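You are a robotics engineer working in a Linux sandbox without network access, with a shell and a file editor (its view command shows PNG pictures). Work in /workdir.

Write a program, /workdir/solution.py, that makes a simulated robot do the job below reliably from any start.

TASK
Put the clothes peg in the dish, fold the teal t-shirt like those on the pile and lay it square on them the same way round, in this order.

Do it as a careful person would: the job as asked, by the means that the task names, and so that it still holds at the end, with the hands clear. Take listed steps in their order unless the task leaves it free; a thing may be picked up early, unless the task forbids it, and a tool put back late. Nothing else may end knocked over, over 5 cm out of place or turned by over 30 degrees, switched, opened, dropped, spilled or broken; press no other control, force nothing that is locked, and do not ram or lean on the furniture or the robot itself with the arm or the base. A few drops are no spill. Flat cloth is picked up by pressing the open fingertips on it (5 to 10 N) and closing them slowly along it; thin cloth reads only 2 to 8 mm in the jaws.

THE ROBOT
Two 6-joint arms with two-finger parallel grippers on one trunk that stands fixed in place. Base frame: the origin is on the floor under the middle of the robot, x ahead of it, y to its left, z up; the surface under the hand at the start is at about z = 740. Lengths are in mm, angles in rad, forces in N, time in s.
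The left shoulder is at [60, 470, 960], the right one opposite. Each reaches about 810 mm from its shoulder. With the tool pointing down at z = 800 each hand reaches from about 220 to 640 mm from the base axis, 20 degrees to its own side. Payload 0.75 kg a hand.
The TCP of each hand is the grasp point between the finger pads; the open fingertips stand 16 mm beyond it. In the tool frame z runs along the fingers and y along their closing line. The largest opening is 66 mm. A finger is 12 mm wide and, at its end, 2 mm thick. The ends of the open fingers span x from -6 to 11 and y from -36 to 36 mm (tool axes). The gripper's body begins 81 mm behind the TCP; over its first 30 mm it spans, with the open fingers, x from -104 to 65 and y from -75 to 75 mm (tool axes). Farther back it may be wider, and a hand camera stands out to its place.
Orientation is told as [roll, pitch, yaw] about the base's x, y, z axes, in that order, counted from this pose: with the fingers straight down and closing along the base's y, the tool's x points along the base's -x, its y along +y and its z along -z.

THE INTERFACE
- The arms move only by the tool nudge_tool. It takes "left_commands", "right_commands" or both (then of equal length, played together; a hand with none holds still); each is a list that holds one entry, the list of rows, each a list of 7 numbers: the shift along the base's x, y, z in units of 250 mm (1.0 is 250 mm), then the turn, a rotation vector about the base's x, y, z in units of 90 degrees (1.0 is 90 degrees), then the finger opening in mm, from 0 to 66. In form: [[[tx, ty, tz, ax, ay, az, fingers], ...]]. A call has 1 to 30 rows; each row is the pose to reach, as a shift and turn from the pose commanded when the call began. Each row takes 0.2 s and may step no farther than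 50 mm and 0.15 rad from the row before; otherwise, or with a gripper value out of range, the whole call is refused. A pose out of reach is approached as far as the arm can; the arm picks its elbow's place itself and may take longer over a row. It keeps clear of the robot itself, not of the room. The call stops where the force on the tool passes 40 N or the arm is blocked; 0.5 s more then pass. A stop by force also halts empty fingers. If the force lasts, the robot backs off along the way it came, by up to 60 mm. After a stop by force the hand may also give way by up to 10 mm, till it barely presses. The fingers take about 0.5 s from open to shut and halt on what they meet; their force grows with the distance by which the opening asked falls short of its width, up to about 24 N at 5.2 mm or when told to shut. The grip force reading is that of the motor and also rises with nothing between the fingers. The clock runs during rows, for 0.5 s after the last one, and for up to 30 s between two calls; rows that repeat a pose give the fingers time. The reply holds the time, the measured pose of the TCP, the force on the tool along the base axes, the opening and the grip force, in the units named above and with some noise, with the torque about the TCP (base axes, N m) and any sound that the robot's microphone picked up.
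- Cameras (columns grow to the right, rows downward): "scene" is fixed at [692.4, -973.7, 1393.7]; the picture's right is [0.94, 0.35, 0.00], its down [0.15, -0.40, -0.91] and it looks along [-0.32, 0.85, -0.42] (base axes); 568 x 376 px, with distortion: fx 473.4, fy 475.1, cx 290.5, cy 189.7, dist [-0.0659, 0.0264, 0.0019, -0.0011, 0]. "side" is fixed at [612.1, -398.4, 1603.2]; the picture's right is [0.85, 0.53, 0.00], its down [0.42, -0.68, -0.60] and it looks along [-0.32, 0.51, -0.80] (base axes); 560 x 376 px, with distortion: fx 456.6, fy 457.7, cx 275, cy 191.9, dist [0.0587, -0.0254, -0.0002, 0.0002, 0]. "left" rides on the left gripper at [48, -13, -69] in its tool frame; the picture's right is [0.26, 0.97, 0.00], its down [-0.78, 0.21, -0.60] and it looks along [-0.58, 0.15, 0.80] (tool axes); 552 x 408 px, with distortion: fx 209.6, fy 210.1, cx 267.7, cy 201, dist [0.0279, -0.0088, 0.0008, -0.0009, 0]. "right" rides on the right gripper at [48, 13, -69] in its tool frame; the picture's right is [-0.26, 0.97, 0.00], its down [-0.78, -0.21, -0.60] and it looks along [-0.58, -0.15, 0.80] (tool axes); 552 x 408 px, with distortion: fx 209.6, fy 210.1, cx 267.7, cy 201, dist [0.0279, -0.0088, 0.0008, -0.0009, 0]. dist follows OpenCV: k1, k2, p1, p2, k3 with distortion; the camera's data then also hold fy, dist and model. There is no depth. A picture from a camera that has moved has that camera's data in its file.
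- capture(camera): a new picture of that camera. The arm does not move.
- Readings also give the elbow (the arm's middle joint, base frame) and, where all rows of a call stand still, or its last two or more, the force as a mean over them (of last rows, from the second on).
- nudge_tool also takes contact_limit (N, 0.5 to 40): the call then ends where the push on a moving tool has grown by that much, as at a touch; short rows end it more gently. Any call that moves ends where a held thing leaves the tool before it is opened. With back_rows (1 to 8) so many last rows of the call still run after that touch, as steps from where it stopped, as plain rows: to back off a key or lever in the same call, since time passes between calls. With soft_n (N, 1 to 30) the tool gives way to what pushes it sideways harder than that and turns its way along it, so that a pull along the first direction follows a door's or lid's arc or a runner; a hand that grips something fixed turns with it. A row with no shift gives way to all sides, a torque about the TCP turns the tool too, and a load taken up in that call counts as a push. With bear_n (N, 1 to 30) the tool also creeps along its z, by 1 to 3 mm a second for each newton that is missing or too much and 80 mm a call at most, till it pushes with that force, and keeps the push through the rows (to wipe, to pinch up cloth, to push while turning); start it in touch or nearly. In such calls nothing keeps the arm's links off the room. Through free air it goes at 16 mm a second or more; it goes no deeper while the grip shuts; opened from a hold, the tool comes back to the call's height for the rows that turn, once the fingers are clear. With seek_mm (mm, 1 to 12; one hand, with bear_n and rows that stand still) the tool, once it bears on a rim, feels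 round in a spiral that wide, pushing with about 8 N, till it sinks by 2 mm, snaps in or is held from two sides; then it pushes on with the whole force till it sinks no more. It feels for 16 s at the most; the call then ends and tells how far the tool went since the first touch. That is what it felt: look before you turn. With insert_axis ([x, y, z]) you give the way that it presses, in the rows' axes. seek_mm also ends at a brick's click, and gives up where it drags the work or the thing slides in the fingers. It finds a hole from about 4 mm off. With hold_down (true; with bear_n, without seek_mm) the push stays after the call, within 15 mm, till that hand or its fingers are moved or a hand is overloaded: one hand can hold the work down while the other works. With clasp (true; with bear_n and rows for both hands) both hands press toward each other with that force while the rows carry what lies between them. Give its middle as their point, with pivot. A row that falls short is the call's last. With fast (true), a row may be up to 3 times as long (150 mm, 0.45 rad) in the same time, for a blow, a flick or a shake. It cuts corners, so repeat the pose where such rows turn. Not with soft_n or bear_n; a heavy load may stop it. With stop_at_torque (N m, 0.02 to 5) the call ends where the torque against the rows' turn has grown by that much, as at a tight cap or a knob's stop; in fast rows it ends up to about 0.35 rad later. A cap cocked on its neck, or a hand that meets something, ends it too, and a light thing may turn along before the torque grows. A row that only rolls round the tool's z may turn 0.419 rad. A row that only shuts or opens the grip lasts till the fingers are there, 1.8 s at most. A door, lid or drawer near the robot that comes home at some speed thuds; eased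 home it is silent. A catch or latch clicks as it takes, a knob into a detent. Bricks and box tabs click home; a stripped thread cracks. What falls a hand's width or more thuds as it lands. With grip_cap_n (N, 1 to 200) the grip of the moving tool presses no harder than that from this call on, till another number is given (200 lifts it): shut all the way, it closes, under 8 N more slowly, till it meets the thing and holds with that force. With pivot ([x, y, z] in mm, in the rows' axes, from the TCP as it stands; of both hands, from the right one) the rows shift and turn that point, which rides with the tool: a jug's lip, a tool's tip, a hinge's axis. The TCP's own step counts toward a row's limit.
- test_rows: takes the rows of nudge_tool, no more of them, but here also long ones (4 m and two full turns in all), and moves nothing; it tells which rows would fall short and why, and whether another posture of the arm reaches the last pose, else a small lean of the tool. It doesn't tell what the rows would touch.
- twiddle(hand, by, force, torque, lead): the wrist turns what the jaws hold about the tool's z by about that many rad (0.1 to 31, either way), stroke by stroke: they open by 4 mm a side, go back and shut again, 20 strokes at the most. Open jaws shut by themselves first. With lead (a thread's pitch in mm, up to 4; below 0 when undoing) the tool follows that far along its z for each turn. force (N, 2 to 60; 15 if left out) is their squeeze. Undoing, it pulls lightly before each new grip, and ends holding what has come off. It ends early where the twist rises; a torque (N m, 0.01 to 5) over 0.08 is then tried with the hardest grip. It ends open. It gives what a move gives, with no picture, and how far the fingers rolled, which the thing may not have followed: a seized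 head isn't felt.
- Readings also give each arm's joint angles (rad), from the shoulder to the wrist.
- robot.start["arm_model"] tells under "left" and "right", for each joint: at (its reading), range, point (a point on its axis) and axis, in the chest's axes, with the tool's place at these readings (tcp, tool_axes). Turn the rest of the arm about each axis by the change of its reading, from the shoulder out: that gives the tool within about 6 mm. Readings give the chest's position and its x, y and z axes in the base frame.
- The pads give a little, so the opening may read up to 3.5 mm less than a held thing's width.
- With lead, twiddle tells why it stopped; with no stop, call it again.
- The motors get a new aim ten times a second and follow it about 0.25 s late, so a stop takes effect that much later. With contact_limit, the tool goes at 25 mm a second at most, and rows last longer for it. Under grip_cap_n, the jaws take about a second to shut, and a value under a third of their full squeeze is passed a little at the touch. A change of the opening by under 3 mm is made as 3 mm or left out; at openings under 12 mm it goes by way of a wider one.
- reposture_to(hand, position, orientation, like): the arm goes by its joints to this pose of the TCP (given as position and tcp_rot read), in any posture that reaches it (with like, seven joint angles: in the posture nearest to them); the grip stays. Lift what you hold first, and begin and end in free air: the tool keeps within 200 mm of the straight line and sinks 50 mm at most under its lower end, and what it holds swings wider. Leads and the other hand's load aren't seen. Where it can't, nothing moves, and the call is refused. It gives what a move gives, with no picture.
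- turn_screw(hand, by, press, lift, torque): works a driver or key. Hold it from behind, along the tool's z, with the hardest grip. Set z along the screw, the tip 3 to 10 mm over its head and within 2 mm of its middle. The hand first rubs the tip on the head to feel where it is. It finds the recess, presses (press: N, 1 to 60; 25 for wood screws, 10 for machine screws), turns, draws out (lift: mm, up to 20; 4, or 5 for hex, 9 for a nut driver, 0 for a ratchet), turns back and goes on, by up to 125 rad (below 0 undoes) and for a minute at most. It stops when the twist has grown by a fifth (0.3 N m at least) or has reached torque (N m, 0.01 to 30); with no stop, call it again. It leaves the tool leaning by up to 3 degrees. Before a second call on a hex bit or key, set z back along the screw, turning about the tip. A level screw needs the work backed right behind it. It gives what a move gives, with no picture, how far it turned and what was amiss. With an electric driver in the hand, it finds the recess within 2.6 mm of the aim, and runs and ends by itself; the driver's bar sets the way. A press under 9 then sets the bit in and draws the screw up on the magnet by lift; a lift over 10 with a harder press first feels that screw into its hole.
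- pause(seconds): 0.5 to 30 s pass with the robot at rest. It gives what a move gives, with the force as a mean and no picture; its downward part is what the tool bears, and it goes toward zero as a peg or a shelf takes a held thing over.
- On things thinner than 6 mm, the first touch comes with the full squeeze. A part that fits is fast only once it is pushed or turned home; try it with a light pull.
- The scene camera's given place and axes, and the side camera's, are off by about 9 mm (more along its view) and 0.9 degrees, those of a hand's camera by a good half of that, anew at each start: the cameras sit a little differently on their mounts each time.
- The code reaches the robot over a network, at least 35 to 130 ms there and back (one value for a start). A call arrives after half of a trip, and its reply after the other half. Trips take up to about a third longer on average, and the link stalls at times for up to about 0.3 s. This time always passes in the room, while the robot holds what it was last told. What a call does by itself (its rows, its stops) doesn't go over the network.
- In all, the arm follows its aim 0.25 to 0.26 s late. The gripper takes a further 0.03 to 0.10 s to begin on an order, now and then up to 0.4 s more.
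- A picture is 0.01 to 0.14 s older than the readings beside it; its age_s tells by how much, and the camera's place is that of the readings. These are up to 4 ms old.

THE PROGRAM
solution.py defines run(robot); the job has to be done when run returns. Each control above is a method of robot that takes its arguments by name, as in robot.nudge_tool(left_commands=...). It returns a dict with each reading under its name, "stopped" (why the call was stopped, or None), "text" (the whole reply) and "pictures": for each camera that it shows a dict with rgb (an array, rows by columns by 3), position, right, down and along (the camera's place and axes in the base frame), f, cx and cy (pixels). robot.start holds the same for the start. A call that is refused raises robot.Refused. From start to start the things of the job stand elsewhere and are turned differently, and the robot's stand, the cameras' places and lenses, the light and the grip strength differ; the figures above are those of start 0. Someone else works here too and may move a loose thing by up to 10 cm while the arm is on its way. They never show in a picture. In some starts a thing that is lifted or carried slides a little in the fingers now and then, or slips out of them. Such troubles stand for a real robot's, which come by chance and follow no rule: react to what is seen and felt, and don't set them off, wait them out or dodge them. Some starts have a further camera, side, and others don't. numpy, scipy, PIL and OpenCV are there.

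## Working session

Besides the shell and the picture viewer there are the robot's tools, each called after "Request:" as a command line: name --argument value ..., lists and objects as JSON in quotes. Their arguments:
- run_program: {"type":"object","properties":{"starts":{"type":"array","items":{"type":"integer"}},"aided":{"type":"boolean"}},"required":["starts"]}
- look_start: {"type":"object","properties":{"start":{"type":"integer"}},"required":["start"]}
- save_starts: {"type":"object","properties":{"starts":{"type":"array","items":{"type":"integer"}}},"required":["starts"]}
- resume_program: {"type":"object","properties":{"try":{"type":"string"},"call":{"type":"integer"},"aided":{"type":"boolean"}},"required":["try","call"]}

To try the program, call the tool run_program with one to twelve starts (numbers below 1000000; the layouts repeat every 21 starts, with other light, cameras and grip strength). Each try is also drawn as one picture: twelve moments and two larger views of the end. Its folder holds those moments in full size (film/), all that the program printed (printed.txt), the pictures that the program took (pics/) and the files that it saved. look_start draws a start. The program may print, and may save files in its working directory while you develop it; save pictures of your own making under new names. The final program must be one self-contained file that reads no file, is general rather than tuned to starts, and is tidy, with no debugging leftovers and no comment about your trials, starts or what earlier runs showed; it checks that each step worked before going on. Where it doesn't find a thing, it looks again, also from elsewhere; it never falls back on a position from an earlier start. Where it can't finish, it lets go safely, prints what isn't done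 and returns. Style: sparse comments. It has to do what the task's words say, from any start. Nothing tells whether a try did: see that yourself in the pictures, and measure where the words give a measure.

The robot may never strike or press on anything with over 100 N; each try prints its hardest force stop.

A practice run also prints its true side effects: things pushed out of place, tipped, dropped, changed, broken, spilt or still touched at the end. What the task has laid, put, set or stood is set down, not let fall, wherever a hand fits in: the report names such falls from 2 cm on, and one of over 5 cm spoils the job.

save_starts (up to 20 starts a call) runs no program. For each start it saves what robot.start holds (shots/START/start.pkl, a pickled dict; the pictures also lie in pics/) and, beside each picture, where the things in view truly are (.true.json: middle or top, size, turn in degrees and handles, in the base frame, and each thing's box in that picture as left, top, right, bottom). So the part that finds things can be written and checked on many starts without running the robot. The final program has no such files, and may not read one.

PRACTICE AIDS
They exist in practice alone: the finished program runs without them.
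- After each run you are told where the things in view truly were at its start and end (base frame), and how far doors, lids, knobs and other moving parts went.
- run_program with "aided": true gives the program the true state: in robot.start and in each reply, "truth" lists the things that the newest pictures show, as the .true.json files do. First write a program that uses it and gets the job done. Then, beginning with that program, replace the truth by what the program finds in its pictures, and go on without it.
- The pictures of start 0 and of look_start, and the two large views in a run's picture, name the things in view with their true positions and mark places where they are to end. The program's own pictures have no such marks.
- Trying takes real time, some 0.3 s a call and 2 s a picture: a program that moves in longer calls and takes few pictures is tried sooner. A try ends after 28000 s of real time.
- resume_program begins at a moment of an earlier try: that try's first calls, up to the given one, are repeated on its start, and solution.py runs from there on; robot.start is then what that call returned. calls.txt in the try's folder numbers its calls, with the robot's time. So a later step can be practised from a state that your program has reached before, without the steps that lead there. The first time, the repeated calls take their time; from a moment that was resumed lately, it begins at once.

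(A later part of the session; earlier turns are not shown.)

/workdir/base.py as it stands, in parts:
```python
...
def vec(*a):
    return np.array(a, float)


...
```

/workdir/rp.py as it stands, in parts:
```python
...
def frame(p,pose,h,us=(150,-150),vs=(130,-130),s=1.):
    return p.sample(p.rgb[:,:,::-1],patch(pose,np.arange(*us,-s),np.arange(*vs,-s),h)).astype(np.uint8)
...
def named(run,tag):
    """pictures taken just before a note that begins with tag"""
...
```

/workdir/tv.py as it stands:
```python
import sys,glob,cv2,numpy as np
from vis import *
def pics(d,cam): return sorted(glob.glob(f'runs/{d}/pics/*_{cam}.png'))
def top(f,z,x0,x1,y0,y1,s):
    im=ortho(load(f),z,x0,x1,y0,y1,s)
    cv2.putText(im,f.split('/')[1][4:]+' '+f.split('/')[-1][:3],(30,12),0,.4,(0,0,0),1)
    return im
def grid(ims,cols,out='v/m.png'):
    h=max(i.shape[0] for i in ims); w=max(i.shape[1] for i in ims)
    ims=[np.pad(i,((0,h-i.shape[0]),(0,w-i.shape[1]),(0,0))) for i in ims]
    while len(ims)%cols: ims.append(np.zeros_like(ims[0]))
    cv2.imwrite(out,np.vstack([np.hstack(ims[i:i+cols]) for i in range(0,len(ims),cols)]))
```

```bash
cd /workdir && cat c_vis.py c_vis2.py
```

```text
# ---------------------------------------------------------------- pictures

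def blur(a, sigma):
    return cv2.GaussianBlur(a.astype(np.float32), (0, 0), sigma)


def morph(mask, op, r):
    disc = cv2.getStructuringElement(cv2.MORPH_ELLIPSE, (2 * r + 1, 2 * r + 1))
    return cv2.morphologyEx(mask.astype(np.uint8), op, disc) > 0


def nearest_rotation(columns):
    u, _, vt = np.linalg.svd(np.array(columns, float).T)
    return u @ vt


def camera_mount(hand):
    s = SIDE[hand]
    axes = nearest_rotation([[0.26 * s, 0.97, 0], [-0.78, 0.21 * s, -0.6], [-0.58, 0.15 * s, 0.8]])
    return vec(48, -13 * s, -69), axes


class Picture:
    def __init__(self, data, hand=None):
        self.rgb = np.asarray(data["rgb"])
        self.hand = hand
        self.eye = vec(*data["position"])
        self.axes = nearest_rotation([data["right"], data["down"], data["along"]])
        self.K = np.array([[data["f"], 0, data["cx"]], [0, data.get("fy", data["f"]), data["cy"]], [0, 0, 1.0]])
        self.dist = vec(*data.get("dist", [0] * 5))
        self.pivot = self.eye
        self.free = np.ones(self.rgb.shape[:2], bool)
        if hand:
            seat, axes = camera_mount(hand)
            self.tool = self.axes @ axes.T
            self.pivot = self.eye - self.tool @ seat
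        r, g, b = np.moveaxis(blur(self.rgb, 0.7), -1, 0)
        self.warm = warm = (r > 1.02 * g) & (r > 1.12 * b)
        self.light = np.percentile(r[warm], 75) if warm.sum() > 1500 else 170.0
        self.wood = warm & (r > 0.36 * self.light)
        self.teal = (0.6 * g + 0.4 * b - r > 4 + 0.02 * g) & (g > 0.92 * b) & (g > 1.14 * r)
        self.yellow = warm & (b < 0.45 * r) & (g - b > 0.57 * (r - b)) & (r > 0.25 * self.light)
        self.dish = np.zeros(warm.shape, np.uint8)
        walls = morph(morph(self.yellow, cv2.MORPH_OPEN, 1), cv2.MORPH_CLOSE, 2).astype(np.uint8)
        for line in cv2.findContours(walls, cv2.RETR_EXTERNAL, cv2.CHAIN_APPROX_SIMPLE)[0]:
            cv2.fillConvexPoly(self.dish, cv2.convexHull(line), 1)
        self.dish = self.dish > 0

    def rays(self, px):
        n = cv2.undistortPoints(np.asarray(px, float).reshape(-1, 1, 2), self.K, self.dist).reshape(-1, 2)
        return np.c_[n, np.ones(len(n))] @ self.axes.T

    def ground(self, px, height):
        return hit(self.eye, self.rays(px), height)

    def project(self, points):
        q = (points - self.eye) @ self.axes
        x, y = np.moveaxis(q[..., :2] / np.maximum(q[..., 2:], 1.0), -1, 0)
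        r2 = x * x + y * y
        k1, k2, p1, p2, k3 = self.dist
        g = 1 + r2 * (k1 + r2 * (k2 + r2 * k3))
        u = x * g + 2 * p1 * x * y + p2 * (r2 + 2 * x * x)
        v = y * g + 2 * p2 * x * y + p1 * (r2 + 2 * y * y)
        px = np.stack([u, v], -1) * np.diag(self.K)[:2] + self.K[:2, 2]
        return np.where((r2 < 3.2)[..., None], px, -99).astype(np.float32)

    def sample(self, image, points):
        px = self.project(points)
        return cv2.remap(image.astype(np.float32), px[..., 0], px[..., 1], cv2.INTER_LINEAR)

    def correct(self, rotation, shift):
        self.eye = self.pivot + rotation @ (self.eye + self.tool @ shift - self.pivot)
        self.axes = rotation @ self.axes

    def fingertips(self, shift):
        seat, axes = camera_mount(self.hand)
        corners = np.array([vec(9, s * 33 - SIDE[self.hand], 13.5) for s in (-1, 1)]) - seat
        q = (corners - shift) @ axes @ self.K.T
        return corners, q[:, :2] / q[:, 2:]

    def mask_fingers(self, shift):
        """Marks what the wide-open fingers hide."""
        s = SIDE[self.hand]
        shapes = ([(7, -7), (-320, -4), (-320, 300), (-150, 300), (9, 26)],
                  [(0, -9), (260, 105), (260, 300), (42, 300), (-15, 16)])
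        hidden = np.zeros(self.free.shape, np.uint8)
        for tip, shape in zip(self.fingertips(shift)[1][::s], shapes):
            cv2.fillPoly(hidden, [np.int32(tip + np.array(shape) * (s, 1))], 1)
        self.free = hidden == 0

    def rim(self, mask):
        """Rays through a mask's border, and through points just outside it."""
        mask = morph(mask, cv2.MORPH_OPEN, 1)
        lines = cv2.findContours(mask.astype(np.uint8), cv2.RETR_EXTERNAL, cv2.CHAIN_APPROX_NONE)[0]
        q = np.vstack([c[::2, 0] for c in lines if len(c) > 30] + [np.zeros((1, 2), int)])
        soft = blur(mask, 2)
        n = -np.c_[cv2.Sobel(soft, -1, 1, 0)[q[:, 1], q[:, 0]], cv2.Sobel(soft, -1, 0, 1)[q[:, 1], q[:, 0]]]
        n /= np.linalg.norm(n, axis=1, keepdims=True) + 1e-9
        inside = ((q > 4) & (q < np.array(mask.shape[::-1]) - 5)).all(1)
        q, n = q[inside], n[inside]
        x, y = np.rint(q + 4 * n).astype(int).T
        keep = self.free[y, x] & self.free[q[:, 1], q[:, 0]] & self.wood[y, x]
        q, n = q[keep] + 0.5 * n[keep], n[keep]
        if len(q) < 10:
            return np.zeros((0, 3)), np.zeros((0, 3))
        return self.rays(q), self.rays(q + np.c_[-n[:, 1], n[:, 0]])


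def hit(eye, rays, height):
    return eye + rays * (TABLE + height - eye[2]) / np.minimum(rays[:, 2:], -1e-3)


def mount_shift(pic):
    """How far a hand camera sits off its seat (tool axes), from where it sees the open fingertips."""
    corners, expected = pic.fingertips(np.zeros(3))
    dark = morph(blur(pic.rgb.max(-1), 0.7) < 0.3 * pic.light + 4, cv2.MORPH_OPEN, 1).astype(np.uint8)
    normal, moment = 0.002 * np.eye(3), np.zeros(3)
    for s, corner, (u, v) in zip((-1, 1), corners, np.rint(expected).astype(int)):
        labels = cv2.connectedComponents(dark[v - 36:v + 48, u - 42:u + 43])[1]
        low = labels[-1][labels[-1] > 0]
        if not len(low):
            return None
        y, x = np.nonzero(labels == np.bincount(low).argmax())
        out = -y - 0.8 * s * x
        found = np.c_[x - 42, y - 36][out >= out.max() - 1].mean(0)
        if np.abs(found).max() > 33:
            return None
        ray = unit(pic.rays(found + (u, v))[0] @ pic.tool)
        across = np.eye(3) - np.outer(ray, ray)
        normal += across
        moment += across @ corner
    return np.linalg.solve(normal, moment)


def grain_turn(pic):
    """Turn about the base's x and z that makes the table's grain run straight along y."""
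    seen = morph(pic.wood & pic.free & ~pic.yellow, cv2.MORPH_ERODE, 3)
    log = np.log(pic.rgb.sum(-1) + 20.0)
    fine, coarse = (blur(log * seen, s) / np.maximum(blur(seen, s), 1e-3) for s in (0.7, 2.5))
    grain = np.clip(fine - coarse, -0.04, 0.04)
    seen = morph(seen, cv2.MORPH_ERODE, 2)
    y, x = np.nonzero(seen)
    if len(x) < 12000:
        return None
    rays = pic.rays(np.c_[x, y])
    steep = rays[:, 2] < -0.3 * np.linalg.norm(rays, axis=1)
    x, y, rays = x[steep], y[steep], rays[steep]
    gx, gy = cv2.Sobel(grain, -1, 1, 0) * seen, cv2.Sobel(grain, -1, 0, 1) * seen
    a, b, c = (blur(m, 5)[y, x] for m in (gx * gx, gx * gy, gy * gy))
    lined = np.hypot(a - c, 2 * b) > 0.6 * (a + c)
    if lined.sum() < 1500:
        return None
    angle = 0.5 * np.arctan2(2 * b, a - c)[lined]
    n = np.cross(rays[lined], np.c_[-np.sin(angle), np.cos(angle), 0 * angle] @ pic.axes.T)
    n /= np.linalg.norm(n, axis=1, keepdims=True)
    slope, w = np.c_[-n[:, 2], n[:, 0]], np.zeros(2)
    for spread in (0.12, 0.08, 0.05, 0.03, 0.03):
        miss = n[:, 1] + slope @ w
        weighted = slope.T / (1 + (miss / spread) ** 2) ** 2
        w -= np.linalg.solve(weighted @ slope + 0.01 * np.eye(2), weighted @ miss)
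    values = grain[y, x] / grain[y, x].std()

    def smear(w, step):
        d = rays @ turn(w[0], 0, w[1]).T
        band = np.arctan2(d[:, 0], -d[:, 2]) / step
        band -= band.min()
        i, f = np.r_[band, band + 1].astype(int), np.r_[1 - band % 1, band % 1]
        return -np.sum(np.bincount(i, f * np.tile(values, 2)) ** 2 / (np.bincount(i, f) + 30))

    for step in (0.008, 0.004):
        simplex = w + 2 * step * np.array([[0, 0], [1, 0], [0, 1]])
        best = minimize(smear, w, (step,), "Nelder-Mead", options=dict(initial_simplex=simplex, xatol=3e-4, fatol=50))
        w = best.x
    return w if -best.fun > 0.08 * len(values) and np.abs(w).max() < 0.2 else None


def search(pics, colour, outline, height, yaws, taken=()):
    """Rough pose (x, y, yaw) of an outline among the patches of a colour, or None."""
    cell, size = 6.0, 50
    xs, ys = np.arange(-200, 1150, cell), np.arange(-900, 1100, cell)
    grid = np.stack(np.meshgrid(xs, ys, [TABLE + height], indexing="ij"), -1)[:, :, 0]
    yes, no = np.zeros((2,) + grid.shape[:2], np.float32)
    for pic in pics:
        weight = 3.0 if pic.hand else 1.0
        mask = getattr(pic, colour)
        yes += weight * pic.sample(mask & pic.free, grid)
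        no += weight * pic.sample(pic.wood & ~mask & pic.free, grid)
    votes = (yes - no) / (yes + no + 0.3)
    for pose, shape in taken:
        corners = np.array([place(pose, *q)[:2] for q in shape])
        cv2.fillPoly(votes, [np.int32((corners - (xs[0], ys[0]))[:, ::-1] / cell)], -0.3)
    middle = (outline.max(0) + outline.min(0)) / 2
    best = (0.35, None)
    for yaw in yaws:
        corners = np.array([place((0, 0, yaw), *q)[:2] for q in outline - middle])
        inner = np.zeros((2 * size + 1,) * 2, np.float32)
        cv2.fillPoly(inner, [np.int32(np.rint(corners[:, ::-1] / cell + size))], 1)
        ring = morph(inner, cv2.MORPH_DILATE, 4) - inner
        score = cv2.filter2D(votes, -1, 0.75 * inner / inner.sum() - 0.25 * ring / ring.sum())
        i, j = np.unravel_index(score.argmax(), score.shape)
        if score[i, j] > best[0]:
            best = (score[i, j], vec(*place((xs[i], ys[j], yaw), *-middle)[:2], yaw))
    return best[1]


def fit(pic, colour, outline, heights, guess, reach=30.0, focus=None):
    """Pose of an outline that best meets a colour's border in a picture, or None.

    The camera's tilt is fitted with it. With focus (a point, a radius) only the border near there counts.
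    """
    rays, beside = pic.rim(getattr(pic, colour))
    edges = np.roll(outline, -1, 0) - outline
    lengths = np.linalg.norm(edges, axis=1)
    normals = np.c_[-edges[:, 1], edges[:, 0]] / lengths[:, None]
    middle = outline.mean(0) if focus is None else local(guess, focus[0])
    centre = place(guess, *middle)

    def pose_of(x):
        return vec(*place((*(centre[:2] + x[:2]), guess[2] + x[2]), *-middle)[:2], guess[2] + x[2])

    def points(x, rays, height):
        tilt = turn(x[3], x[4], 0)
        eye = pic.pivot + tilt @ (pic.eye - pic.pivot) + (0, 0, x[5])
        return local(pose_of(x), hit(eye, rays @ tilt.T, height))

    x = np.zeros(6)
    prior = vec(reach, reach, 0.15, 0.02, 0.045, 3)
    for gate in (1.6 * reach, reach, 0.6 * reach, 10, 6, 5):
        low = points(x, rays, heights[0])
        along = points(x, beside, heights[0]) - low
        outward = np.c_[-along[:, 1], along[:, 0]] / (np.linalg.norm(along, axis=1, keepdims=True) + 1e-9)
        offsets = np.array([points(x, rays, h)[:, None] - outline for h in heights])
        level = (offsets * normals).sum(-1).argmin(0)
        offset = np.take_along_axis(offsets, level[None, ..., None], 0)[0]
        share = np.clip((offset * edges).sum(-1) / lengths ** 2, 0, 1)
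        gap = np.linalg.norm(offset - share[..., None] * edges, axis=-1) + 1e3 * (outward @ normals.T < 0.6)
        keep = gap.min(1) < gate
        if focus is not None:
            keep &= np.linalg.norm(low - middle, axis=1) < focus[1]
        if keep.sum() < 25:
            return None
        edge = gap.argmin(1)[keep]
        height = np.array(heights)[level[keep, edge]][:, None]
        noise = (2 + 0.012 * np.linalg.norm(hit(pic.eye, rays[keep], 0) - pic.eye, axis=1)) * (keep.sum() / 80) ** 0.5

        def misses(x):
            return ((points(x, rays[keep], height) - outline[edge]) * normals[edge]).sum(1)

        def residuals(x):
            e = misses(x)
            return np.r_[e / noise / (1 + (3 * e / gate) ** 2) ** 0.25, x / prior]

        x = least_squares(residuals, x, x_scale=prior, max_nfev=15).x
    spread = np.linalg.eigvalsh(normals[edge].T @ normals[edge])[0]
    return pose_of(x) if spread > 4 else None




def patch(pose, us, vs, height):
    """Grid of base-frame points over a thing, rows along u and columns along v."""
    return place(pose, us[:, None, None], vs[None, :, None], height)


def find_peg(pic, near, radius, floor=0.0):
    """Pose of the peg, headed toward its knob: a short dark slot between two wooden legs."""
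    span = np.arange(-radius - 80, radius + 80.0)
    points = patch((*near[:2], 0), span, span, floor + 12)
    sharp = np.linalg.norm(points - pic.eye, axis=-1) < 560
    light = pic.sample(np.log(pic.rgb[..., 0] + 12.0), points)
    wood = pic.sample(pic.warm & pic.free & ~pic.yellow, points) * sharp
    centre, size = (len(span) / 2, len(span) / 2), light.shape

    def shifted(a, du, dv):
        return np.roll(a, (-du, -dv), (0, 1))

    def slots(angle):
        M = cv2.getRotationMatrix2D(centre, -np.degrees(angle), 1)
        grey, warm = (cv2.warpAffine(a, M, size) for a in (light, wood))
        line, legs = cv2.blur(grey, (3, 15)), cv2.blur(warm, (3, 45))
        depth = np.minimum(shifted(line, 0, 5), shifted(line, 0, -5)) - line
        inner = [shifted(depth, d, 0) for d in (-18, 0, 18)]
        score = 0.5 * (np.min(inner, 0) + np.mean(inner, 0))
        score -= np.clip(np.maximum(shifted(depth, 45, 0), shifted(depth, -45, 0)), 0, 9)
        score *= (np.minimum(shifted(legs, 0, 5), shifted(legs, 0, -5)) > 0.8) & inside
        i, j = np.unravel_index(score.argmax(), size)
        return score[i, j], angle, i, j, grey, warm

    inside = np.hypot(span[:, None], span) < radius
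    best = max(map(slots, np.arange(0, PI, PI / 24)), key=lambda s: s[0])
    score, angle, i, j, grey, warm = max(map(slots, best[1] + np.arange(-3, 4) * 0.025), key=lambda s: s[0])
    pic.score = score  # dev
    if score < 0.17:
        return None
    relief = np.abs(cv2.Sobel(blur(grey, 1), -1, 1, 0)) * morph(warm > 0.5, cv2.MORPH_ERODE, 2)
    knob = 1 if relief[i + 35:i + 70, j - 10:j + 11].sum() > relief[i - 70:i - 35, j - 10:j + 11].sum() else -1
    return vec(*place((*near[:2], angle), span[i] + 22 * knob, span[j])[:2], angle + (knob < 0) * PI)


class Emblem:
    """The print on a shirt, remembered from one picture to find the shirt's pose in others."""

    def __init__(self, pic, pose, us, height):
        self.us, self.vs, self.height = np.arange(*us, 2.0), np.arange(-66, 67, 2.0), height
        self.ink, self.seen = self.read(pic, pose, self.us, self.vs)

    def read(self, pic, pose, us, vs):
        r, g, _ = np.moveaxis(blur(pic.rgb, 0.7), -1, 0)
        plain = np.median((r / (g + 8))[pic.teal]) if pic.teal.any() else 0.4
        ink = np.clip((r / (g + 8) - plain) / (1 - plain) * 1.4 - 0.2, 0, 1)
        points = patch(pose, us, vs, self.height)
        seen = pic.sample(pic.free & (g > 0.2 * pic.light), points)
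        return blur(pic.sample(ink, points) * seen, 1.2), seen

    def locate(self, pic, guess, focus, margin=20):
        us, vs = (a[0] + 2.0 * np.arange(-margin, len(a) + margin) for a in (self.us, self.vs))
        u, v = local(guess, focus)
        weight = np.float32(self.seen / (1 + ((self.us[:, None] - u) ** 2 + (self.vs - v) ** 2) / 70 ** 2))
        best = (0.55, None)
        for yaw in np.arange(-0.15, 0.151, 0.015):
            pose = vec(*place((*focus[:2], guess[2] + yaw), -u, -v)[:2], guess[2] + yaw)
            ink, seen = self.read(pic, pose, us, vs)
            both, theirs, mine = (cv2.matchTemplate(a, b * weight, cv2.TM_CCORR) for a, b in
                                  ((ink, self.ink), (ink * ink, np.float32(1)), (seen, self.ink ** 2)))
            score = both / np.sqrt(np.abs(theirs * mine) + 1)
            i, j = np.unravel_index(score.argmax(), score.shape)
            if score[i, j] > best[0]:
                best = (score[i, j], vec(*place(pose, 2 * (i - margin), 2 * (j - margin))[:2], pose[2]))
        pic.score = best[0]  # dev
        return best[1]


def edge_of(pic, pose, u, side, height=4.0):
    """How far from a thing's centre line the cloth ends at u on that side, or None."""
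    vs = np.arange(62, 170.0)
    points = patch(pose, u + np.arange(-24, 25, 4.0), side * vs, height)
    bare = (pic.sample(pic.warm & pic.free, points) > 0.5) & (pic.sample(pic.teal, points) < 0.5)
    found = [vs[row.argmax()] - 1 for row in bare if row.any()]
    return np.median(found) if len(found) > 3 else None
```

```bash
cd /workdir && cat dev.py x1.py rp.py; ls runs; for r in 013 014 015; do echo == $r; cat runs/${r}_*/notes.txt | cut -c1-220 | tail -30; ls runs/${r}_*/ runs/${r}_*/pics; done
```

```text
import numpy as np, time, sys, os, pickle, json
T0=time.time(); N=[0]; TRUTH=[[]]
def fmt(a):
    if isinstance(a,(np.ndarray,list,tuple)): return '['+','.join(fmt(x) for x in a)+']'
    if isinstance(a,dict): return ' '.join(f'{k}:{fmt(v)}' for k,v in a.items())
    if isinstance(a,(float,np.floating)): return f'{a:.0f}' if abs(a)>=10 else f'{a:.1f}' if abs(a)>=2 else f'{a:.2f}'
    return str(a)
def note(*a):
    with open('notes.txt','a') as f: print('   ',*map(fmt,a),file=f)
def who():
    f=sys._getframe(2); o=[]
    while f and f.f_code.co_name!='run':
        if f.f_code.co_name not in('move','play','go','shift','<dictcomp>'): o.append(f.f_code.co_name)
        f=f.f_back
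    return '<'.join(o[:2])
def log(s,hands):
    N[0]+=1; L=s.last
    o=f"[{N[0]}] {who()} t={L['time_s']:.0f}"
    f=lambda v:','.join(f'{x:.0f}' for x in v)
    for h in hands: o+=f" |{h[0]} {f(s.tip(h))} lag={f(s.aim(h)-s.tip(h))} F={f(L[h+'_ft_force'])} gap={L[h+'_finger_gap']}"
    extra=[l.replace('out of reach, approached as far as the arm can','OUT')[:150] for l in L['text'].split('\n') if not l.startswith(('left_','right_','chest','time_s','stops so')) and 'joints allow' not in l]
    with open('notes.txt','a') as f: print(o,*extra,file=f)
def seen(reply,pic):
    N[0]+=1; TRUTH[0]=reply.get('truth',[]); pic.n=N[0]
    np.save(f'cam{N[0]:03d}.npy',np.vstack([pic.eye,pic.axes.T,pic.pivot]))
    with open('notes.txt','a') as f: print(f'[{N[0]}] pic {pic.hand} {who()}',file=f)
def snap(robot,tag,cams=('side',)):
    for c in cams:
        try: r=robot.capture(camera=c)
        except robot.Refused: r=robot.capture(camera='scene')
        N[0]+=1; TRUTH[0]=r.get('truth',[])
        import cv2
        for k,p in r['pictures'].items():
            cv2.imwrite(f'snap_{tag}_{k}.png',np.asarray(p['rgb'])[:,:,::-1])
            json.dump({a:(np.asarray(b).tolist()) for a,b in p.items() if a!='rgb'},open(f'snap_{tag}_{k}.json','w'))
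    for t in TRUTH[0]:
        if t['name']=='teal t-shirt': note('TRUE',tag,'shirt',t['own_corners'],'neck',t['neck'],'top',t['top_z'])
        elif t['name'].startswith('folded'): note('TRUE',tag,'pile',t['centre'],t['yaw']+90)
def variant():
    return int(os.getcwd().split('start')[-1].split('_')[0])//21

def save(job,tag):
    a=job.arms
    d={k:v for k,v in job.__dict__.items() if k not in('robot','arms') and type(v).__name__!='Emblem'}
    em={k:v.__dict__ for k,v in job.__dict__.items() if type(v).__name__=='Emblem'}
    pickle.dump((d,em,{k:v for k,v in a.__dict__.items() if k not in('robot','last')}),open(f'state_{tag}.pkl','wb'))
    note('SAVED',tag,'after call',N[0])
def restore(job,tag,run,Emblem):
    import glob
    k=os.getcwd().split('start')[-1].split('_')[0]
    d,em,a=pickle.load(open(f'/workdir/runs/{run}_start{k}/state_{tag}.pkl','rb'))
    job.__dict__.update(d); job.arms.__dict__.update(a)
    for n,v in em.items():
        e=Emblem.__new__(Emblem); e.__dict__.update(v); setattr(job,n,e)
import sys,os; sys.path.insert(0,'/workdir')
from base import *
def corners(robot,arms,tag,pose=None,yaw=0):
    r=robot.capture(camera='side'); t=next(t for t in r['truth'] if t['name']=='teal t-shirt')
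    if pose is None: pose=vec(*((arms.tip('left')+arms.tip('right'))/2)[:2],yaw)
    cv2.imwrite(f'snap_{tag}.png',r['pictures']['side']['rgb'][:,:,::-1])
    dev.note(tag,[[*local(pose,vec(*c)),c[2]-740] for c in t['own_corners'][:2]+[t['neck']]],t['top_z'],[arms.gap(h) for h in HANDS])
    return r['truth']
def run(robot):
    k=int(os.getcwd().split('/')[-1][:3])-13
    L,R,T=[(.9,1.0,0),(1.0,1.3,0),(.9,1.0,8)][k%3]
    job=Job(robot); dev.restore(job,'pinched','011',Emblem); arms=job.arms; held=job.held
    yaw=job.strip[2]; lean={'left':L,'right':R}; end={'left':.4,'right':.6}
    pile=(job.landing['left']+job.landing['right'])/2
    half=np.linalg.norm(held['left']-held['right'])/2+T
    def over(h,u,z,f=0): return place(pile,u+job.uv[h][0],SIDE[h]*half,z),tool(pile[2]-SIDE[h]*PI/2,lean[h]*(1-f)+end[h]*f),None
    d=heading(yaw+PI/2)*T
    arms.move({h:[(at(held[h],90),None,None),(at(held[h],180)+SIDE[h]*d,tool(yaw-SIDE[h]*PI/2,lean[h]),None),(at(held[h],260)+SIDE[h]*d,None,None)] for h in HANDS},40)
    corners(robot,arms,'up',yaw=yaw)
    arms.move({h:[(at(.5*held[h]+.5*over(h,175,0)[0],260),None,None),over(h,160,255),over(h,150,215)] for h in HANDS},40)
    corners(robot,arms,'hang',yaw=pile[2])
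    arms.move({h:[over(h,110,205),over(h,20,150)] for h in HANDS},25)
    corners(robot,arms,'mid',yaw=pile[2])
    arms.move({h:[over(h,-45,100,.5),over(h,-85,62,1)] for h in HANDS},25)
    arms.let_go(HANDS)
    arms.move({h: [(place(pile, 0, SIDE[h] * 200, 200), None, OPEN)] for h in HANDS})
    arms.park('right'); arms.overview('left',pile,ahead=.42)
    T=robot.capture(camera='side')['truth']; p=max([t for t in T if t['name'].startswith('folded')],key=lambda t:t['centre'][2])
    pose=vec(*p['centre'][:2],np.radians(p['yaw']+90))
    corners(robot,arms,'laid',pose)
from base import *
import glob,cv2
from vis import load
from tv import grid
def shots(run):
    """corrected hand pictures of a run: list of (call, Picture)"""
    fs=sorted(f for f in glob.glob(f'runs/{run}/pics/*.png') if f.endswith(('left.png','right.png')) and '/000_' not in f)
    cs=sorted(glob.glob(f'runs/{run}/cam*.npy')); out=[]
    L=[l for l in open(f'runs/{run}/notes.txt') if l.startswith('    look')]
    for f,c in zip(fs,cs):
        h=f.split('_')[-1][:-4]; p=Picture(load(f),h); a=np.load(c)
        m=[l for l in L if f'look {h}' in l][-1].split()[-1]
        p.mask_fingers(np.zeros(3) if m=='None' else vec(*eval(m)))
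        p.eye,p.axes,p.pivot=a[0],a[1:4].T,a[4]; p.n=int(c[-7:-4]); p.f=f; out.append(p)
    return out
def masks(p,s=.6):
    im=p.rgb[:,:,::-1].copy(); 
    for m,c in ((p.dish,(0,0,255)),(p.teal,(255,255,0)),(p.wood,(255,0,255))):
        im[m&~morph(m,cv2.MORPH_ERODE,1)]=c
    return cv2.resize(im,None,fx=s,fy=s,interpolation=cv2.INTER_AREA)
def frame(p,pose,h,us=(150,-150),vs=(130,-130),s=1.):
    return p.sample(p.rgb[:,:,::-1],patch(pose,np.arange(*us,-s),np.arange(*vs,-s),h)).astype(np.uint8)
def draw(im,outline,u0=150,v0=130,s=1.,c=(0,0,255)):
    cv2.polylines(im,[np.int32(np.rint((vec(u0,v0)-outline)[:,::-1]/s))],True,c,1); return im
def named(run,tag):
    """pictures taken just before a note that begins with tag"""
    S={p.n:p for p in shots(run)}; out=[]; n=None
    for l in open(f'runs/{run}/notes.txt'):
        m=re.match(r'\[(\d+)\] pic',l)
        if m: n=int(m[1])
        if l.strip().startswith(tag): out.append(S[n])
    return out
002_start0
003_start0
003_start21
003_start42
004_start25
004_start4
004_start46
004_start67
004_start88
005_start4
006_start10
006_start115
006_start136
006_start31
006_start57
006_start73
006_start94
007_start0
007_start108
007_start131
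007_start155
007_start31
007_start57
007_start76
007_start88
008_start0
008_start155
008_start31
008_start46
008_start68
008_start90
009_start0
009_start25
009_start43
009_start65
010_start0
010_start25
010_start43
010_start65
011_start0
011_start25
011_start43
011_start65
012_start43
013_start43
014_start43
015_start43
== 013
[1]  t=124 |l 434,82,984 lag=3,1,16 F=1,-1,-3 gap=5.9 |r 453,-26,983 lag=6,-0,17 F=1,1,-3 gap=3.2
    up [[-23,30,36],[-44,-75,19],[39,-4.2,61]] 1002 [5.9,3.2]
[2]  t=126 |l 460,269,956 lag=0,1,-1 F=1,-1,2 gap=5.7 |r 445,157,956 lag=2,3,-1 F=0,2,3 gap=3.2
    hang [[-19,32,6.0],[-35,-87,4.0],[41,0.03,31]] 970 [5.7,3.2]
[3]  t=128 |l 331,280,890 lag=-0,-1,-0 F=6,-1,-3 gap=5.7 |r 315,163,873 lag=3,4,17 F=6,9,-4 gap=3.2
    mid [[122,50,6.0],[89,-83,3.0],[141,26,23]] 905 [5.7,3.2]
[4]  t=130 |l 227,287,805 lag=-1,-1,-3 F=3,-1,-3 gap=5.7 |r 213,167,802 lag=-0,8,-0 F=-3,-10,2 gap=3.2
[5] let_go t=132 |l 223,289,870 lag=3,-3,2 F=0,1,-3 gap=29.7 |r 211,164,850 lag=2,11,22 F=1,-0,-4 gap=30.2
[6]  t=134 |l 315,421,941 lag=4,3,-1 F=-4,-1,-0 gap=65.6 |r 290,23,932 lag=2,2,8 F=4,8,-0 gap=65.9
[7] park t=137 |r 329,-330,985 lag=1,0,-5 F=5,3,1 gap=65.9
[8] overview t=142 |l 308,202,980 lag=0,-4,2 F=-4,4,-2 gap=65.6
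    look left [3.2,0.43] twist 3.9 [-2.3,-0.97,4.3]
[9] pic left look<overview
    laid [[98,61,51],[100,-89,3.0],[97,25,49]] 818 [66,66]
runs/013_start43/:
calls.txt
cam009.npy
film
film.png
notes.txt
pics
printed.txt
snap_hang.png
snap_laid.png
snap_mid.png
snap_up.png
solution.py

runs/013_start43/pics:
093_side.json
093_side.png
095_side.json
095_side.png
098_side.json
098_side.png
106_left.json
106_left.png
107_side.json
107_side.png
108_side.json
108_side.png
== 014
[1]  t=124 |l 434,81,984 lag=4,2,16 F=1,-1,-3 gap=5.9 |r 453,-25,983 lag=6,-1,17 F=1,1,-4 gap=3.2
    up [[-33,18,38],[-54,-65,26],[36,-13,64]] 1005 [5.9,3.2]
[2]  t=126 |l 460,268,956 lag=1,2,-1 F=1,-1,2 gap=5.7 |r 445,156,940 lag=2,3,15 F=7,9,-2 gap=3.2
    hang [[-16,31,8.0],[-55,-92,10],[51,6.4,33]] 969 [5.7,3.2]
[3]  t=129 |l 329,277,890 lag=1,2,-0 F=5,-2,-3 gap=5.7 |r 314,164,874 lag=3,4,16 F=5,8,-5 gap=3.2
    mid [[121,42,13],[69,-88,14],[149,23,41]] 908 [5.7,3.2]
[4]  t=131 |l 227,286,805 lag=-2,0,-3 F=4,-2,-2 gap=5.7 |r 212,168,803 lag=1,7,-1 F=-2,-9,2 gap=3.2
[5] let_go t=133 |l 224,289,870 lag=2,-3,2 F=1,2,-4 gap=29.7 |r 210,165,850 lag=2,10,22 F=0,-0,-4 gap=30.2
[6]  t=134 |l 315,422,941 lag=4,3,-1 F=-4,-1,-0 gap=65.6 |r 289,23,932 lag=3,2,8 F=4,8,-0 gap=65.9
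[7] park t=137 |r 329,-329,985 lag=1,-1,-5 F=5,3,0 gap=65.9
[8] overview t=142 |l 307,202,981 lag=0,-4,2 F=-4,4,-2 gap=65.6
    look left [3.0,0.44] twist 3.9 [-2.3,-0.97,4.3]
[9] pic left look<overview
    laid [[97,56,48],[91,-92,38],[95,16,49]] 819 [66,66]
runs/014_start43/:
calls.txt
cam009.npy
film
film.png
notes.txt
pics
printed.txt
snap_hang.png
snap_laid.png
snap_mid.png
snap_up.png
solution.py

runs/014_start43/pics:
093_side.json
093_side.png
096_side.json
096_side.png
098_side.json
098_side.png
106_left.json
106_left.png
107_side.json
107_side.png
108_side.json
108_side.png
== 015
[1]  t=124 |l 431,88,984 lag=4,3,16 F=1,-2,-3 gap=5.9 |r 453,-31,983 lag=9,-3,17 F=1,2,-3 gap=3.2
    up [[-26,31,36],[-45,-89,21],[10,-2.3,57]] 1002 [5.9,3.2]
[2]  t=126 |l 459,273,957 lag=2,5,-2 F=1,-2,2 gap=5.7 |r 441,150,953 lag=6,1,2 F=-8,-6,0 gap=3.2
    hang [[-17,45,5.0],[-36,-97,2.0],[-0.06,15,25]] 968 [5.7,3.2]
[3]  t=128 |l 329,283,891 lag=2,4,-1 F=6,-3,-3 gap=5.7 |r 312,157,876 lag=4,3,14 F=6,10,-4 gap=3.2
    mid [[122,53,7.0],[97,-87,1.00],[125,30,12]] 904 [5.7,3.2]
[4]  t=130 |l 228,292,807 lag=-2,2,-5 F=4,-4,-3 gap=5.7 |r 209,161,805 lag=3,6,-3 F=-2,-6,1 gap=3.2
[5] let_go t=132 |l 223,296,870 lag=3,-2,2 F=1,1,-4 gap=29.7 |r 208,156,851 lag=4,11,21 F=0,-0,-4 gap=30.2
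[6]  t=134 |l 316,421,942 lag=3,3,-2 F=-4,-2,-0 gap=65.9 |r 289,23,932 lag=3,3,8 F=4,8,-0 gap=65.9
[7] park t=137 |r 329,-330,985 lag=1,0,-5 F=5,3,0 gap=65.9
[8] overview t=142 |l 307,202,981 lag=0,-4,2 F=-4,4,-2 gap=65.9
    look left [3.2,0.35] twist 4.0 [-2.3,-0.97,4.3]
[9] pic left look<overview
    laid [[97,58,50],[108,-95,2.0],[94,26,49]] 819 [66,66]
runs/015_start43/:
calls.txt
cam009.npy
film
film.png
notes.txt
pics
printed.txt
snap_hang.png
snap_laid.png
snap_mid.png
snap_up.png
solution.py

runs/015_start43/pics:
093_side.json
093_side.png
095_side.json
095_side.png
098_side.json
098_side.png
106_left.json
106_left.png
107_side.json
107_side.png
108_side.json
108_side.png
```

```bash
cd /workdir && cat tv.py mont.py | head -60; rm -f v/m.png; python3 -c "
import cv2,numpy as np
rows=[]
for r in ('013','014','015'):
    ims=[cv2.imread(f'runs/{r}_start43/snap_{t}.png') for t in ('hang','mid','laid')]
    ims=[cv2.resize(i[40:260,130:430],None,fx=1.3,fy=1.3) for i in ims]
    l=cv2.imread(f'runs/{r}_start43/pics/106_left.png'); l=cv2.resize(l,(387,286))
    rows.append(np.hstack(ims+[l]))
cv2.imwrite('v/m.png',np.vstack(rows))"
```

```text
import sys,glob,cv2,numpy as np
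from vis import *
def pics(d,cam): return sorted(glob.glob(f'runs/{d}/pics/*_{cam}.png'))
def top(f,z,x0,x1,y0,y1,s):
    im=ortho(load(f),z,x0,x1,y0,y1,s)
    cv2.putText(im,f.split('/')[1][4:]+' '+f.split('/')[-1][:3],(30,12),0,.4,(0,0,0),1)
    return im
def grid(ims,cols,out='v/m.png'):
    h=max(i.shape[0] for i in ims); w=max(i.shape[1] for i in ims)
    ims=[np.pad(i,((0,h-i.shape[0]),(0,w-i.shape[1]),(0,0))) for i in ims]
    while len(ims)%cols: ims.append(np.zeros_like(ims[0]))
    cv2.imwrite(out,np.vstack([np.hstack(ims[i:i+cols]) for i in range(0,len(ims),cols)]))
import cv2,sys,numpy as np
def mont(files,out,cols,scale=1.0,labels=None):
    ims=[cv2.imread(f) if isinstance(f,str) else f for f in files]
    ims=[cv2.resize(i,None,fx=scale,fy=scale,interpolation=cv2.INTER_CUBIC if scale>1 else cv2.INTER_AREA) for i in ims]
    h=max(i.shape[0] for i in ims); w=max(i.shape[1] for i in ims)
    rows=(len(ims)+cols-1)//cols
    M=np.zeros((rows*h,cols*w,3),np.uint8)
    for k,i in enumerate(ims):
        if i.ndim==2: i=cv2.cvtColor(i,cv2.COLOR_GRAY2BGR)
        i=i.copy()
        l=labels[k] if labels else (files[k][-28:] if isinstance(files[k],str) else str(k))
        cv2.putText(i,str(l),(3,14),0,0.45,(0,255,255),1)
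        M[k//cols*h:k//cols*h+i.shape[0],k%cols*w:k%cols*w+i.shape[1]]=i
    cv2.imwrite(out,M)
if __name__=='__main__':
    mont(sys.argv[4:],sys.argv[1],int(sys.argv[2]),float(sys.argv[3]))
```

View /workdir/v/m.png

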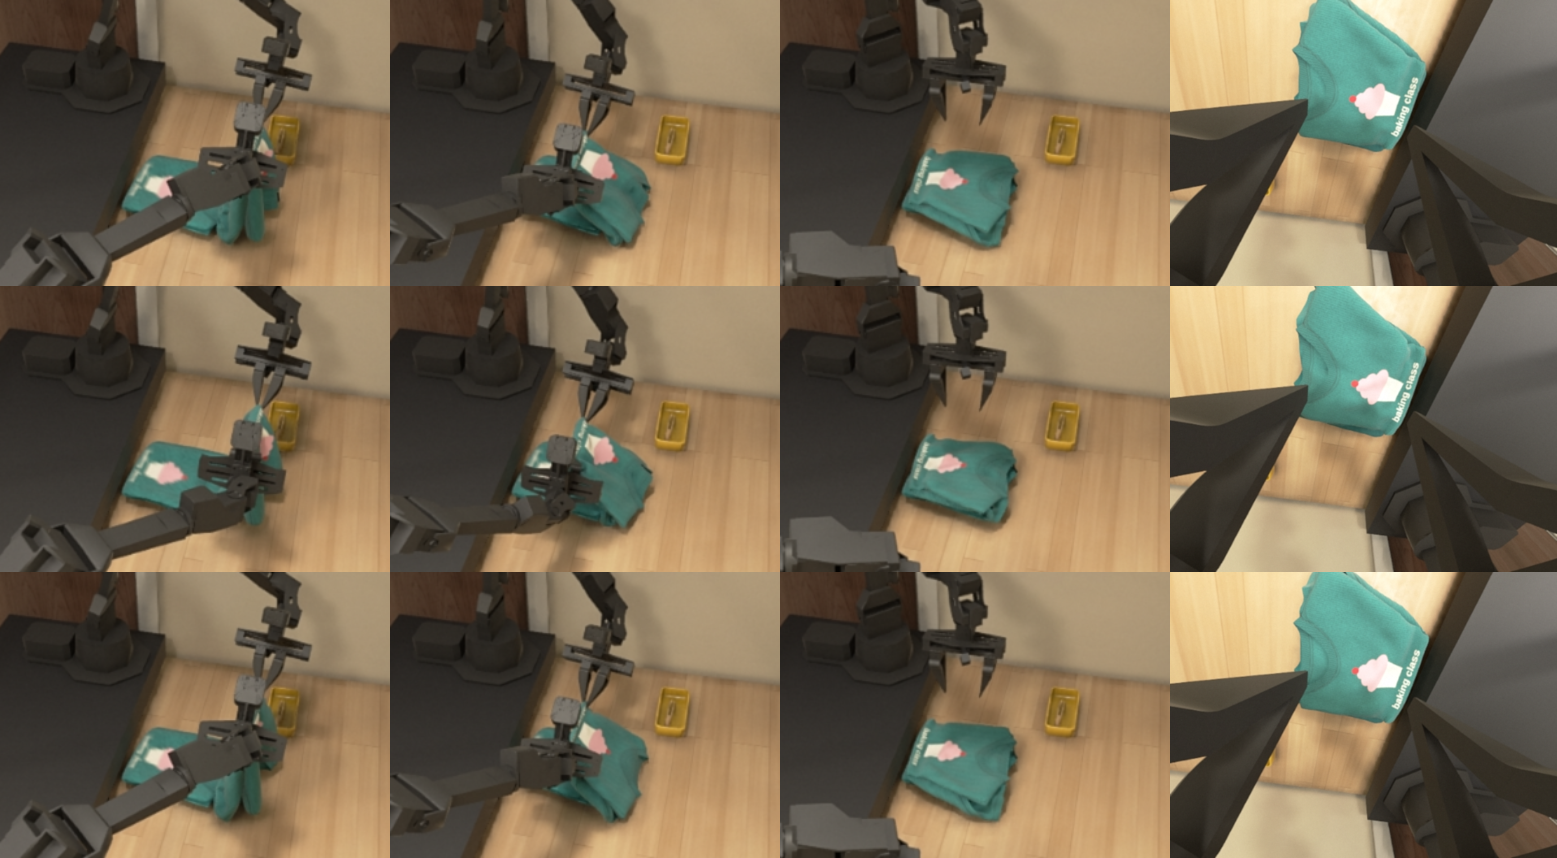

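```bash
cd /workdir && for k in 0 25 43 65; do echo == $k; grep -E "middle|edges|strip|uv|landing|TRUE (laid|near)" runs/011_start$k/notes.txt | cut -c1-200; grep -B4 SAVED runs/011_start$k/notes.txt | grep pinch\< | cut -c1-200; done; rm -f v/m.png; python3 -c "
import cv2,numpy as np
from rp import *
ims=[]
for k in (0,25,43,65):
    p=named(f'011_start{k}','strip')[0]
    ims.append(frame(p,vec(438,28,.2),4,(250,-250),(150,-150),.9))
grid(ims,4)"
```

```text
== 0
    strip [226,-15,0.20] [225,-8.5,0.17] 0.97
    edges [[97,91,89,91,None],[85,79,77,73,70]]
    TRUE strip shirt [[227,28,742],[236,-16,742],[540,125,741],[583,-7.0,745]] neck [652,65,742] top 768
    TRUE strip pile [361,442,771] 6.0
    TRUE near shirt [[227,28,742],[236,-16,742],[540,125,741],[583,-7.0,745]] neck [652,65,742] top 768
    TRUE near pile [327,244,750] -4.0
    TRUE near pile [321,219,771] -2.0
    landing left [331,240,0.00] [325,217,0.01] 0.99
    landing right [331,240,0.00] [329,212,-0.08] 0.99
    middle left [455,18,740] 0.11 0.95 96
    middle right [453,48,740] 0.09 0.95 94
    uv left:[3.3,76] right:[0.94,-76]
    TRUE laid shirt [[467,112,742],[394,54,742],[399,137,800],[467,210,741]] neck [402,74,759] top 814
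    TRUE laid pile [321,219,771] -2.0
    TRUE laid pile [327,244,750] -4.0
[86] pinch<take_cloth t=149 |l 453,93,747 lag=-6,-3,-7 F=-1,4,11 gap=8.0 |r 466,-26,750 lag=-6,4,-12 F=-0,-3,8 gap=5.3
[87] pinch<take_cloth t=151 |l 444,97,772 lag=3,-8,17 F=1,-1,-4 gap=7.2 |r 458,-31,774 lag=2,9,15 F=5,2,-5 gap=5.3
== 25
    strip [226,-15,0.20] [221,-38,0.20] 0.98
    edges [[101,97,94,94,None],[73,73,71,67,66]]
    TRUE strip shirt [[221,13,742],[222,-38,742],[518,101,741],[578,-12,746]] neck [643,56,742] top 769
    TRUE strip pile [363,433,771] 5.0
    TRUE strip pile [364,439,750] 2.0
    TRUE near shirt [[221,13,742],[222,-38,742],[518,101,741],[578,-12,746]] neck [643,56,742] top 769
    TRUE near pile [331,204,771] 0.00
    TRUE near pile [336,222,750] -3.0
    landing left [330,218,0.00] [331,213,0.01] 0.98
    landing right [330,218,0.00] [334,202,-0.00] 0.99
    middle left [435,8.6,740] 0.12 0.94 92
    middle right [430,18,740] 0.17 0.99 83
    uv left:[1.42,67] right:[-2.7,-66]
    TRUE laid shirt [[422,280,788],[425,115,788],[381,243,787],[379,186,798]] neck [427,216,783] top 815
    TRUE laid pile [331,203,771] 0.00
    TRUE laid pile [336,222,750] -3.0
[86] pinch<take_cloth t=152 |l 430,76,744 lag=-4,0,-5 F=-0,2,9 gap=7.6 |r 440,-40,745 lag=0,1,-11 F=-2,-3,8 gap=5.1
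[87] pinch<take_cloth t=153 |l 424,82,772 lag=3,-6,17 F=5,-4,-4 gap=7.6 |r 434,-46,776 lag=6,6,13 F=5,3,-4 gap=4.8
== 43
    strip [226,-15,0.20] [232,-38,0.29] 0.98
    edges [[104,98,90,87,154],[None,None,None,None,None]]
    TRUE strip shirt [[221,11,742],[233,-43,742],[532,135,741],[576,0.00,745]] neck [643,84,742] top 763
    TRUE strip pile [309,442,771] 4.0
    TRUE near shirt [[221,11,742],[233,-43,742],[532,135,741],[576,0.00,745]] neck [643,84,742] top 763
    TRUE near pile [305,244,750] -7.0
    TRUE near pile [304,220,771] -7.0
    landing left [328,236,0.00] [308,213,-0.05] 0.99
    landing right [328,236,0.00] [303,236,-0.09] 0.98
    middle left [455,7.3,740] 0.24 0.98 100
    middle right [448,41,740] 0.23 0.98 88
    uv left:[1.57,72] right:[-4.2,-74]
    TRUE laid shirt [[407,304,784],[397,109,742],[382,222,787],[339,176,791]] neck [402,222,788] top 814
    TRUE laid pile [303,220,771] -7.0
    TRUE laid pile [305,244,750] -7.0
[71] pinch<take_cloth t=120 |l 441,81,748 lag=-4,0,-7 F=0,-1,9 gap=5.9 |r 460,-25,746 lag=3,4,-9 F=-2,-2,6 gap=3.2
[72] pinch<take_cloth t=121 |l 431,88,771 lag=5,-7,18 F=1,-0,-5 gap=5.9 |r 456,-29,776 lag=6,7,13 F=10,8,-5 gap=3.2
== 65
    strip [226,-15,0.20] [225,-1.31,0.23] 0.98
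    edges [[96,88,77,73,None],[89,91,95,93,None]]
    TRUE strip shirt [[214,32,742],[247,-20,742],[568,115,741],[567,-14,745]] neck [644,92,742] top 765
    TRUE near shirt [[214,32,742],[247,-20,742],[568,115,741],[567,-14,745]] neck [644,92,742] top 765
    TRUE near pile [378,329,750] 28
    TRUE near pile [377,284,771] 24
    landing left [333,262,0.00] [383,270,0.15] 0.88
    landing right [333,262,0.00] [379,260,0.06] 0.86
    middle left [460,33,740] 0.21 0.93 88
    middle right [450,65,740] 0.18 0.95 112
    uv left:[3.9,79] right:[1.43,-78]
                   (over(h, 160, 270), across(h, landing[h]), None)] for h in HANDS}, 35)
[86] pinch<take_cloth t=149 |l 455,98,747 lag=-8,-3,-6 F=-2,3,10 gap=8.6 |r 470,-22,750 lag=-4,0,-11 F=-3,-3,8 gap=7.9
[87] pinch<take_cloth t=151 |l 445,106,769 lag=1,-10,20 F=1,-0,-3 gap=7.7 |r 463,-27,777 lag=3,5,12 F=6,4,-4 gap=7.2
```

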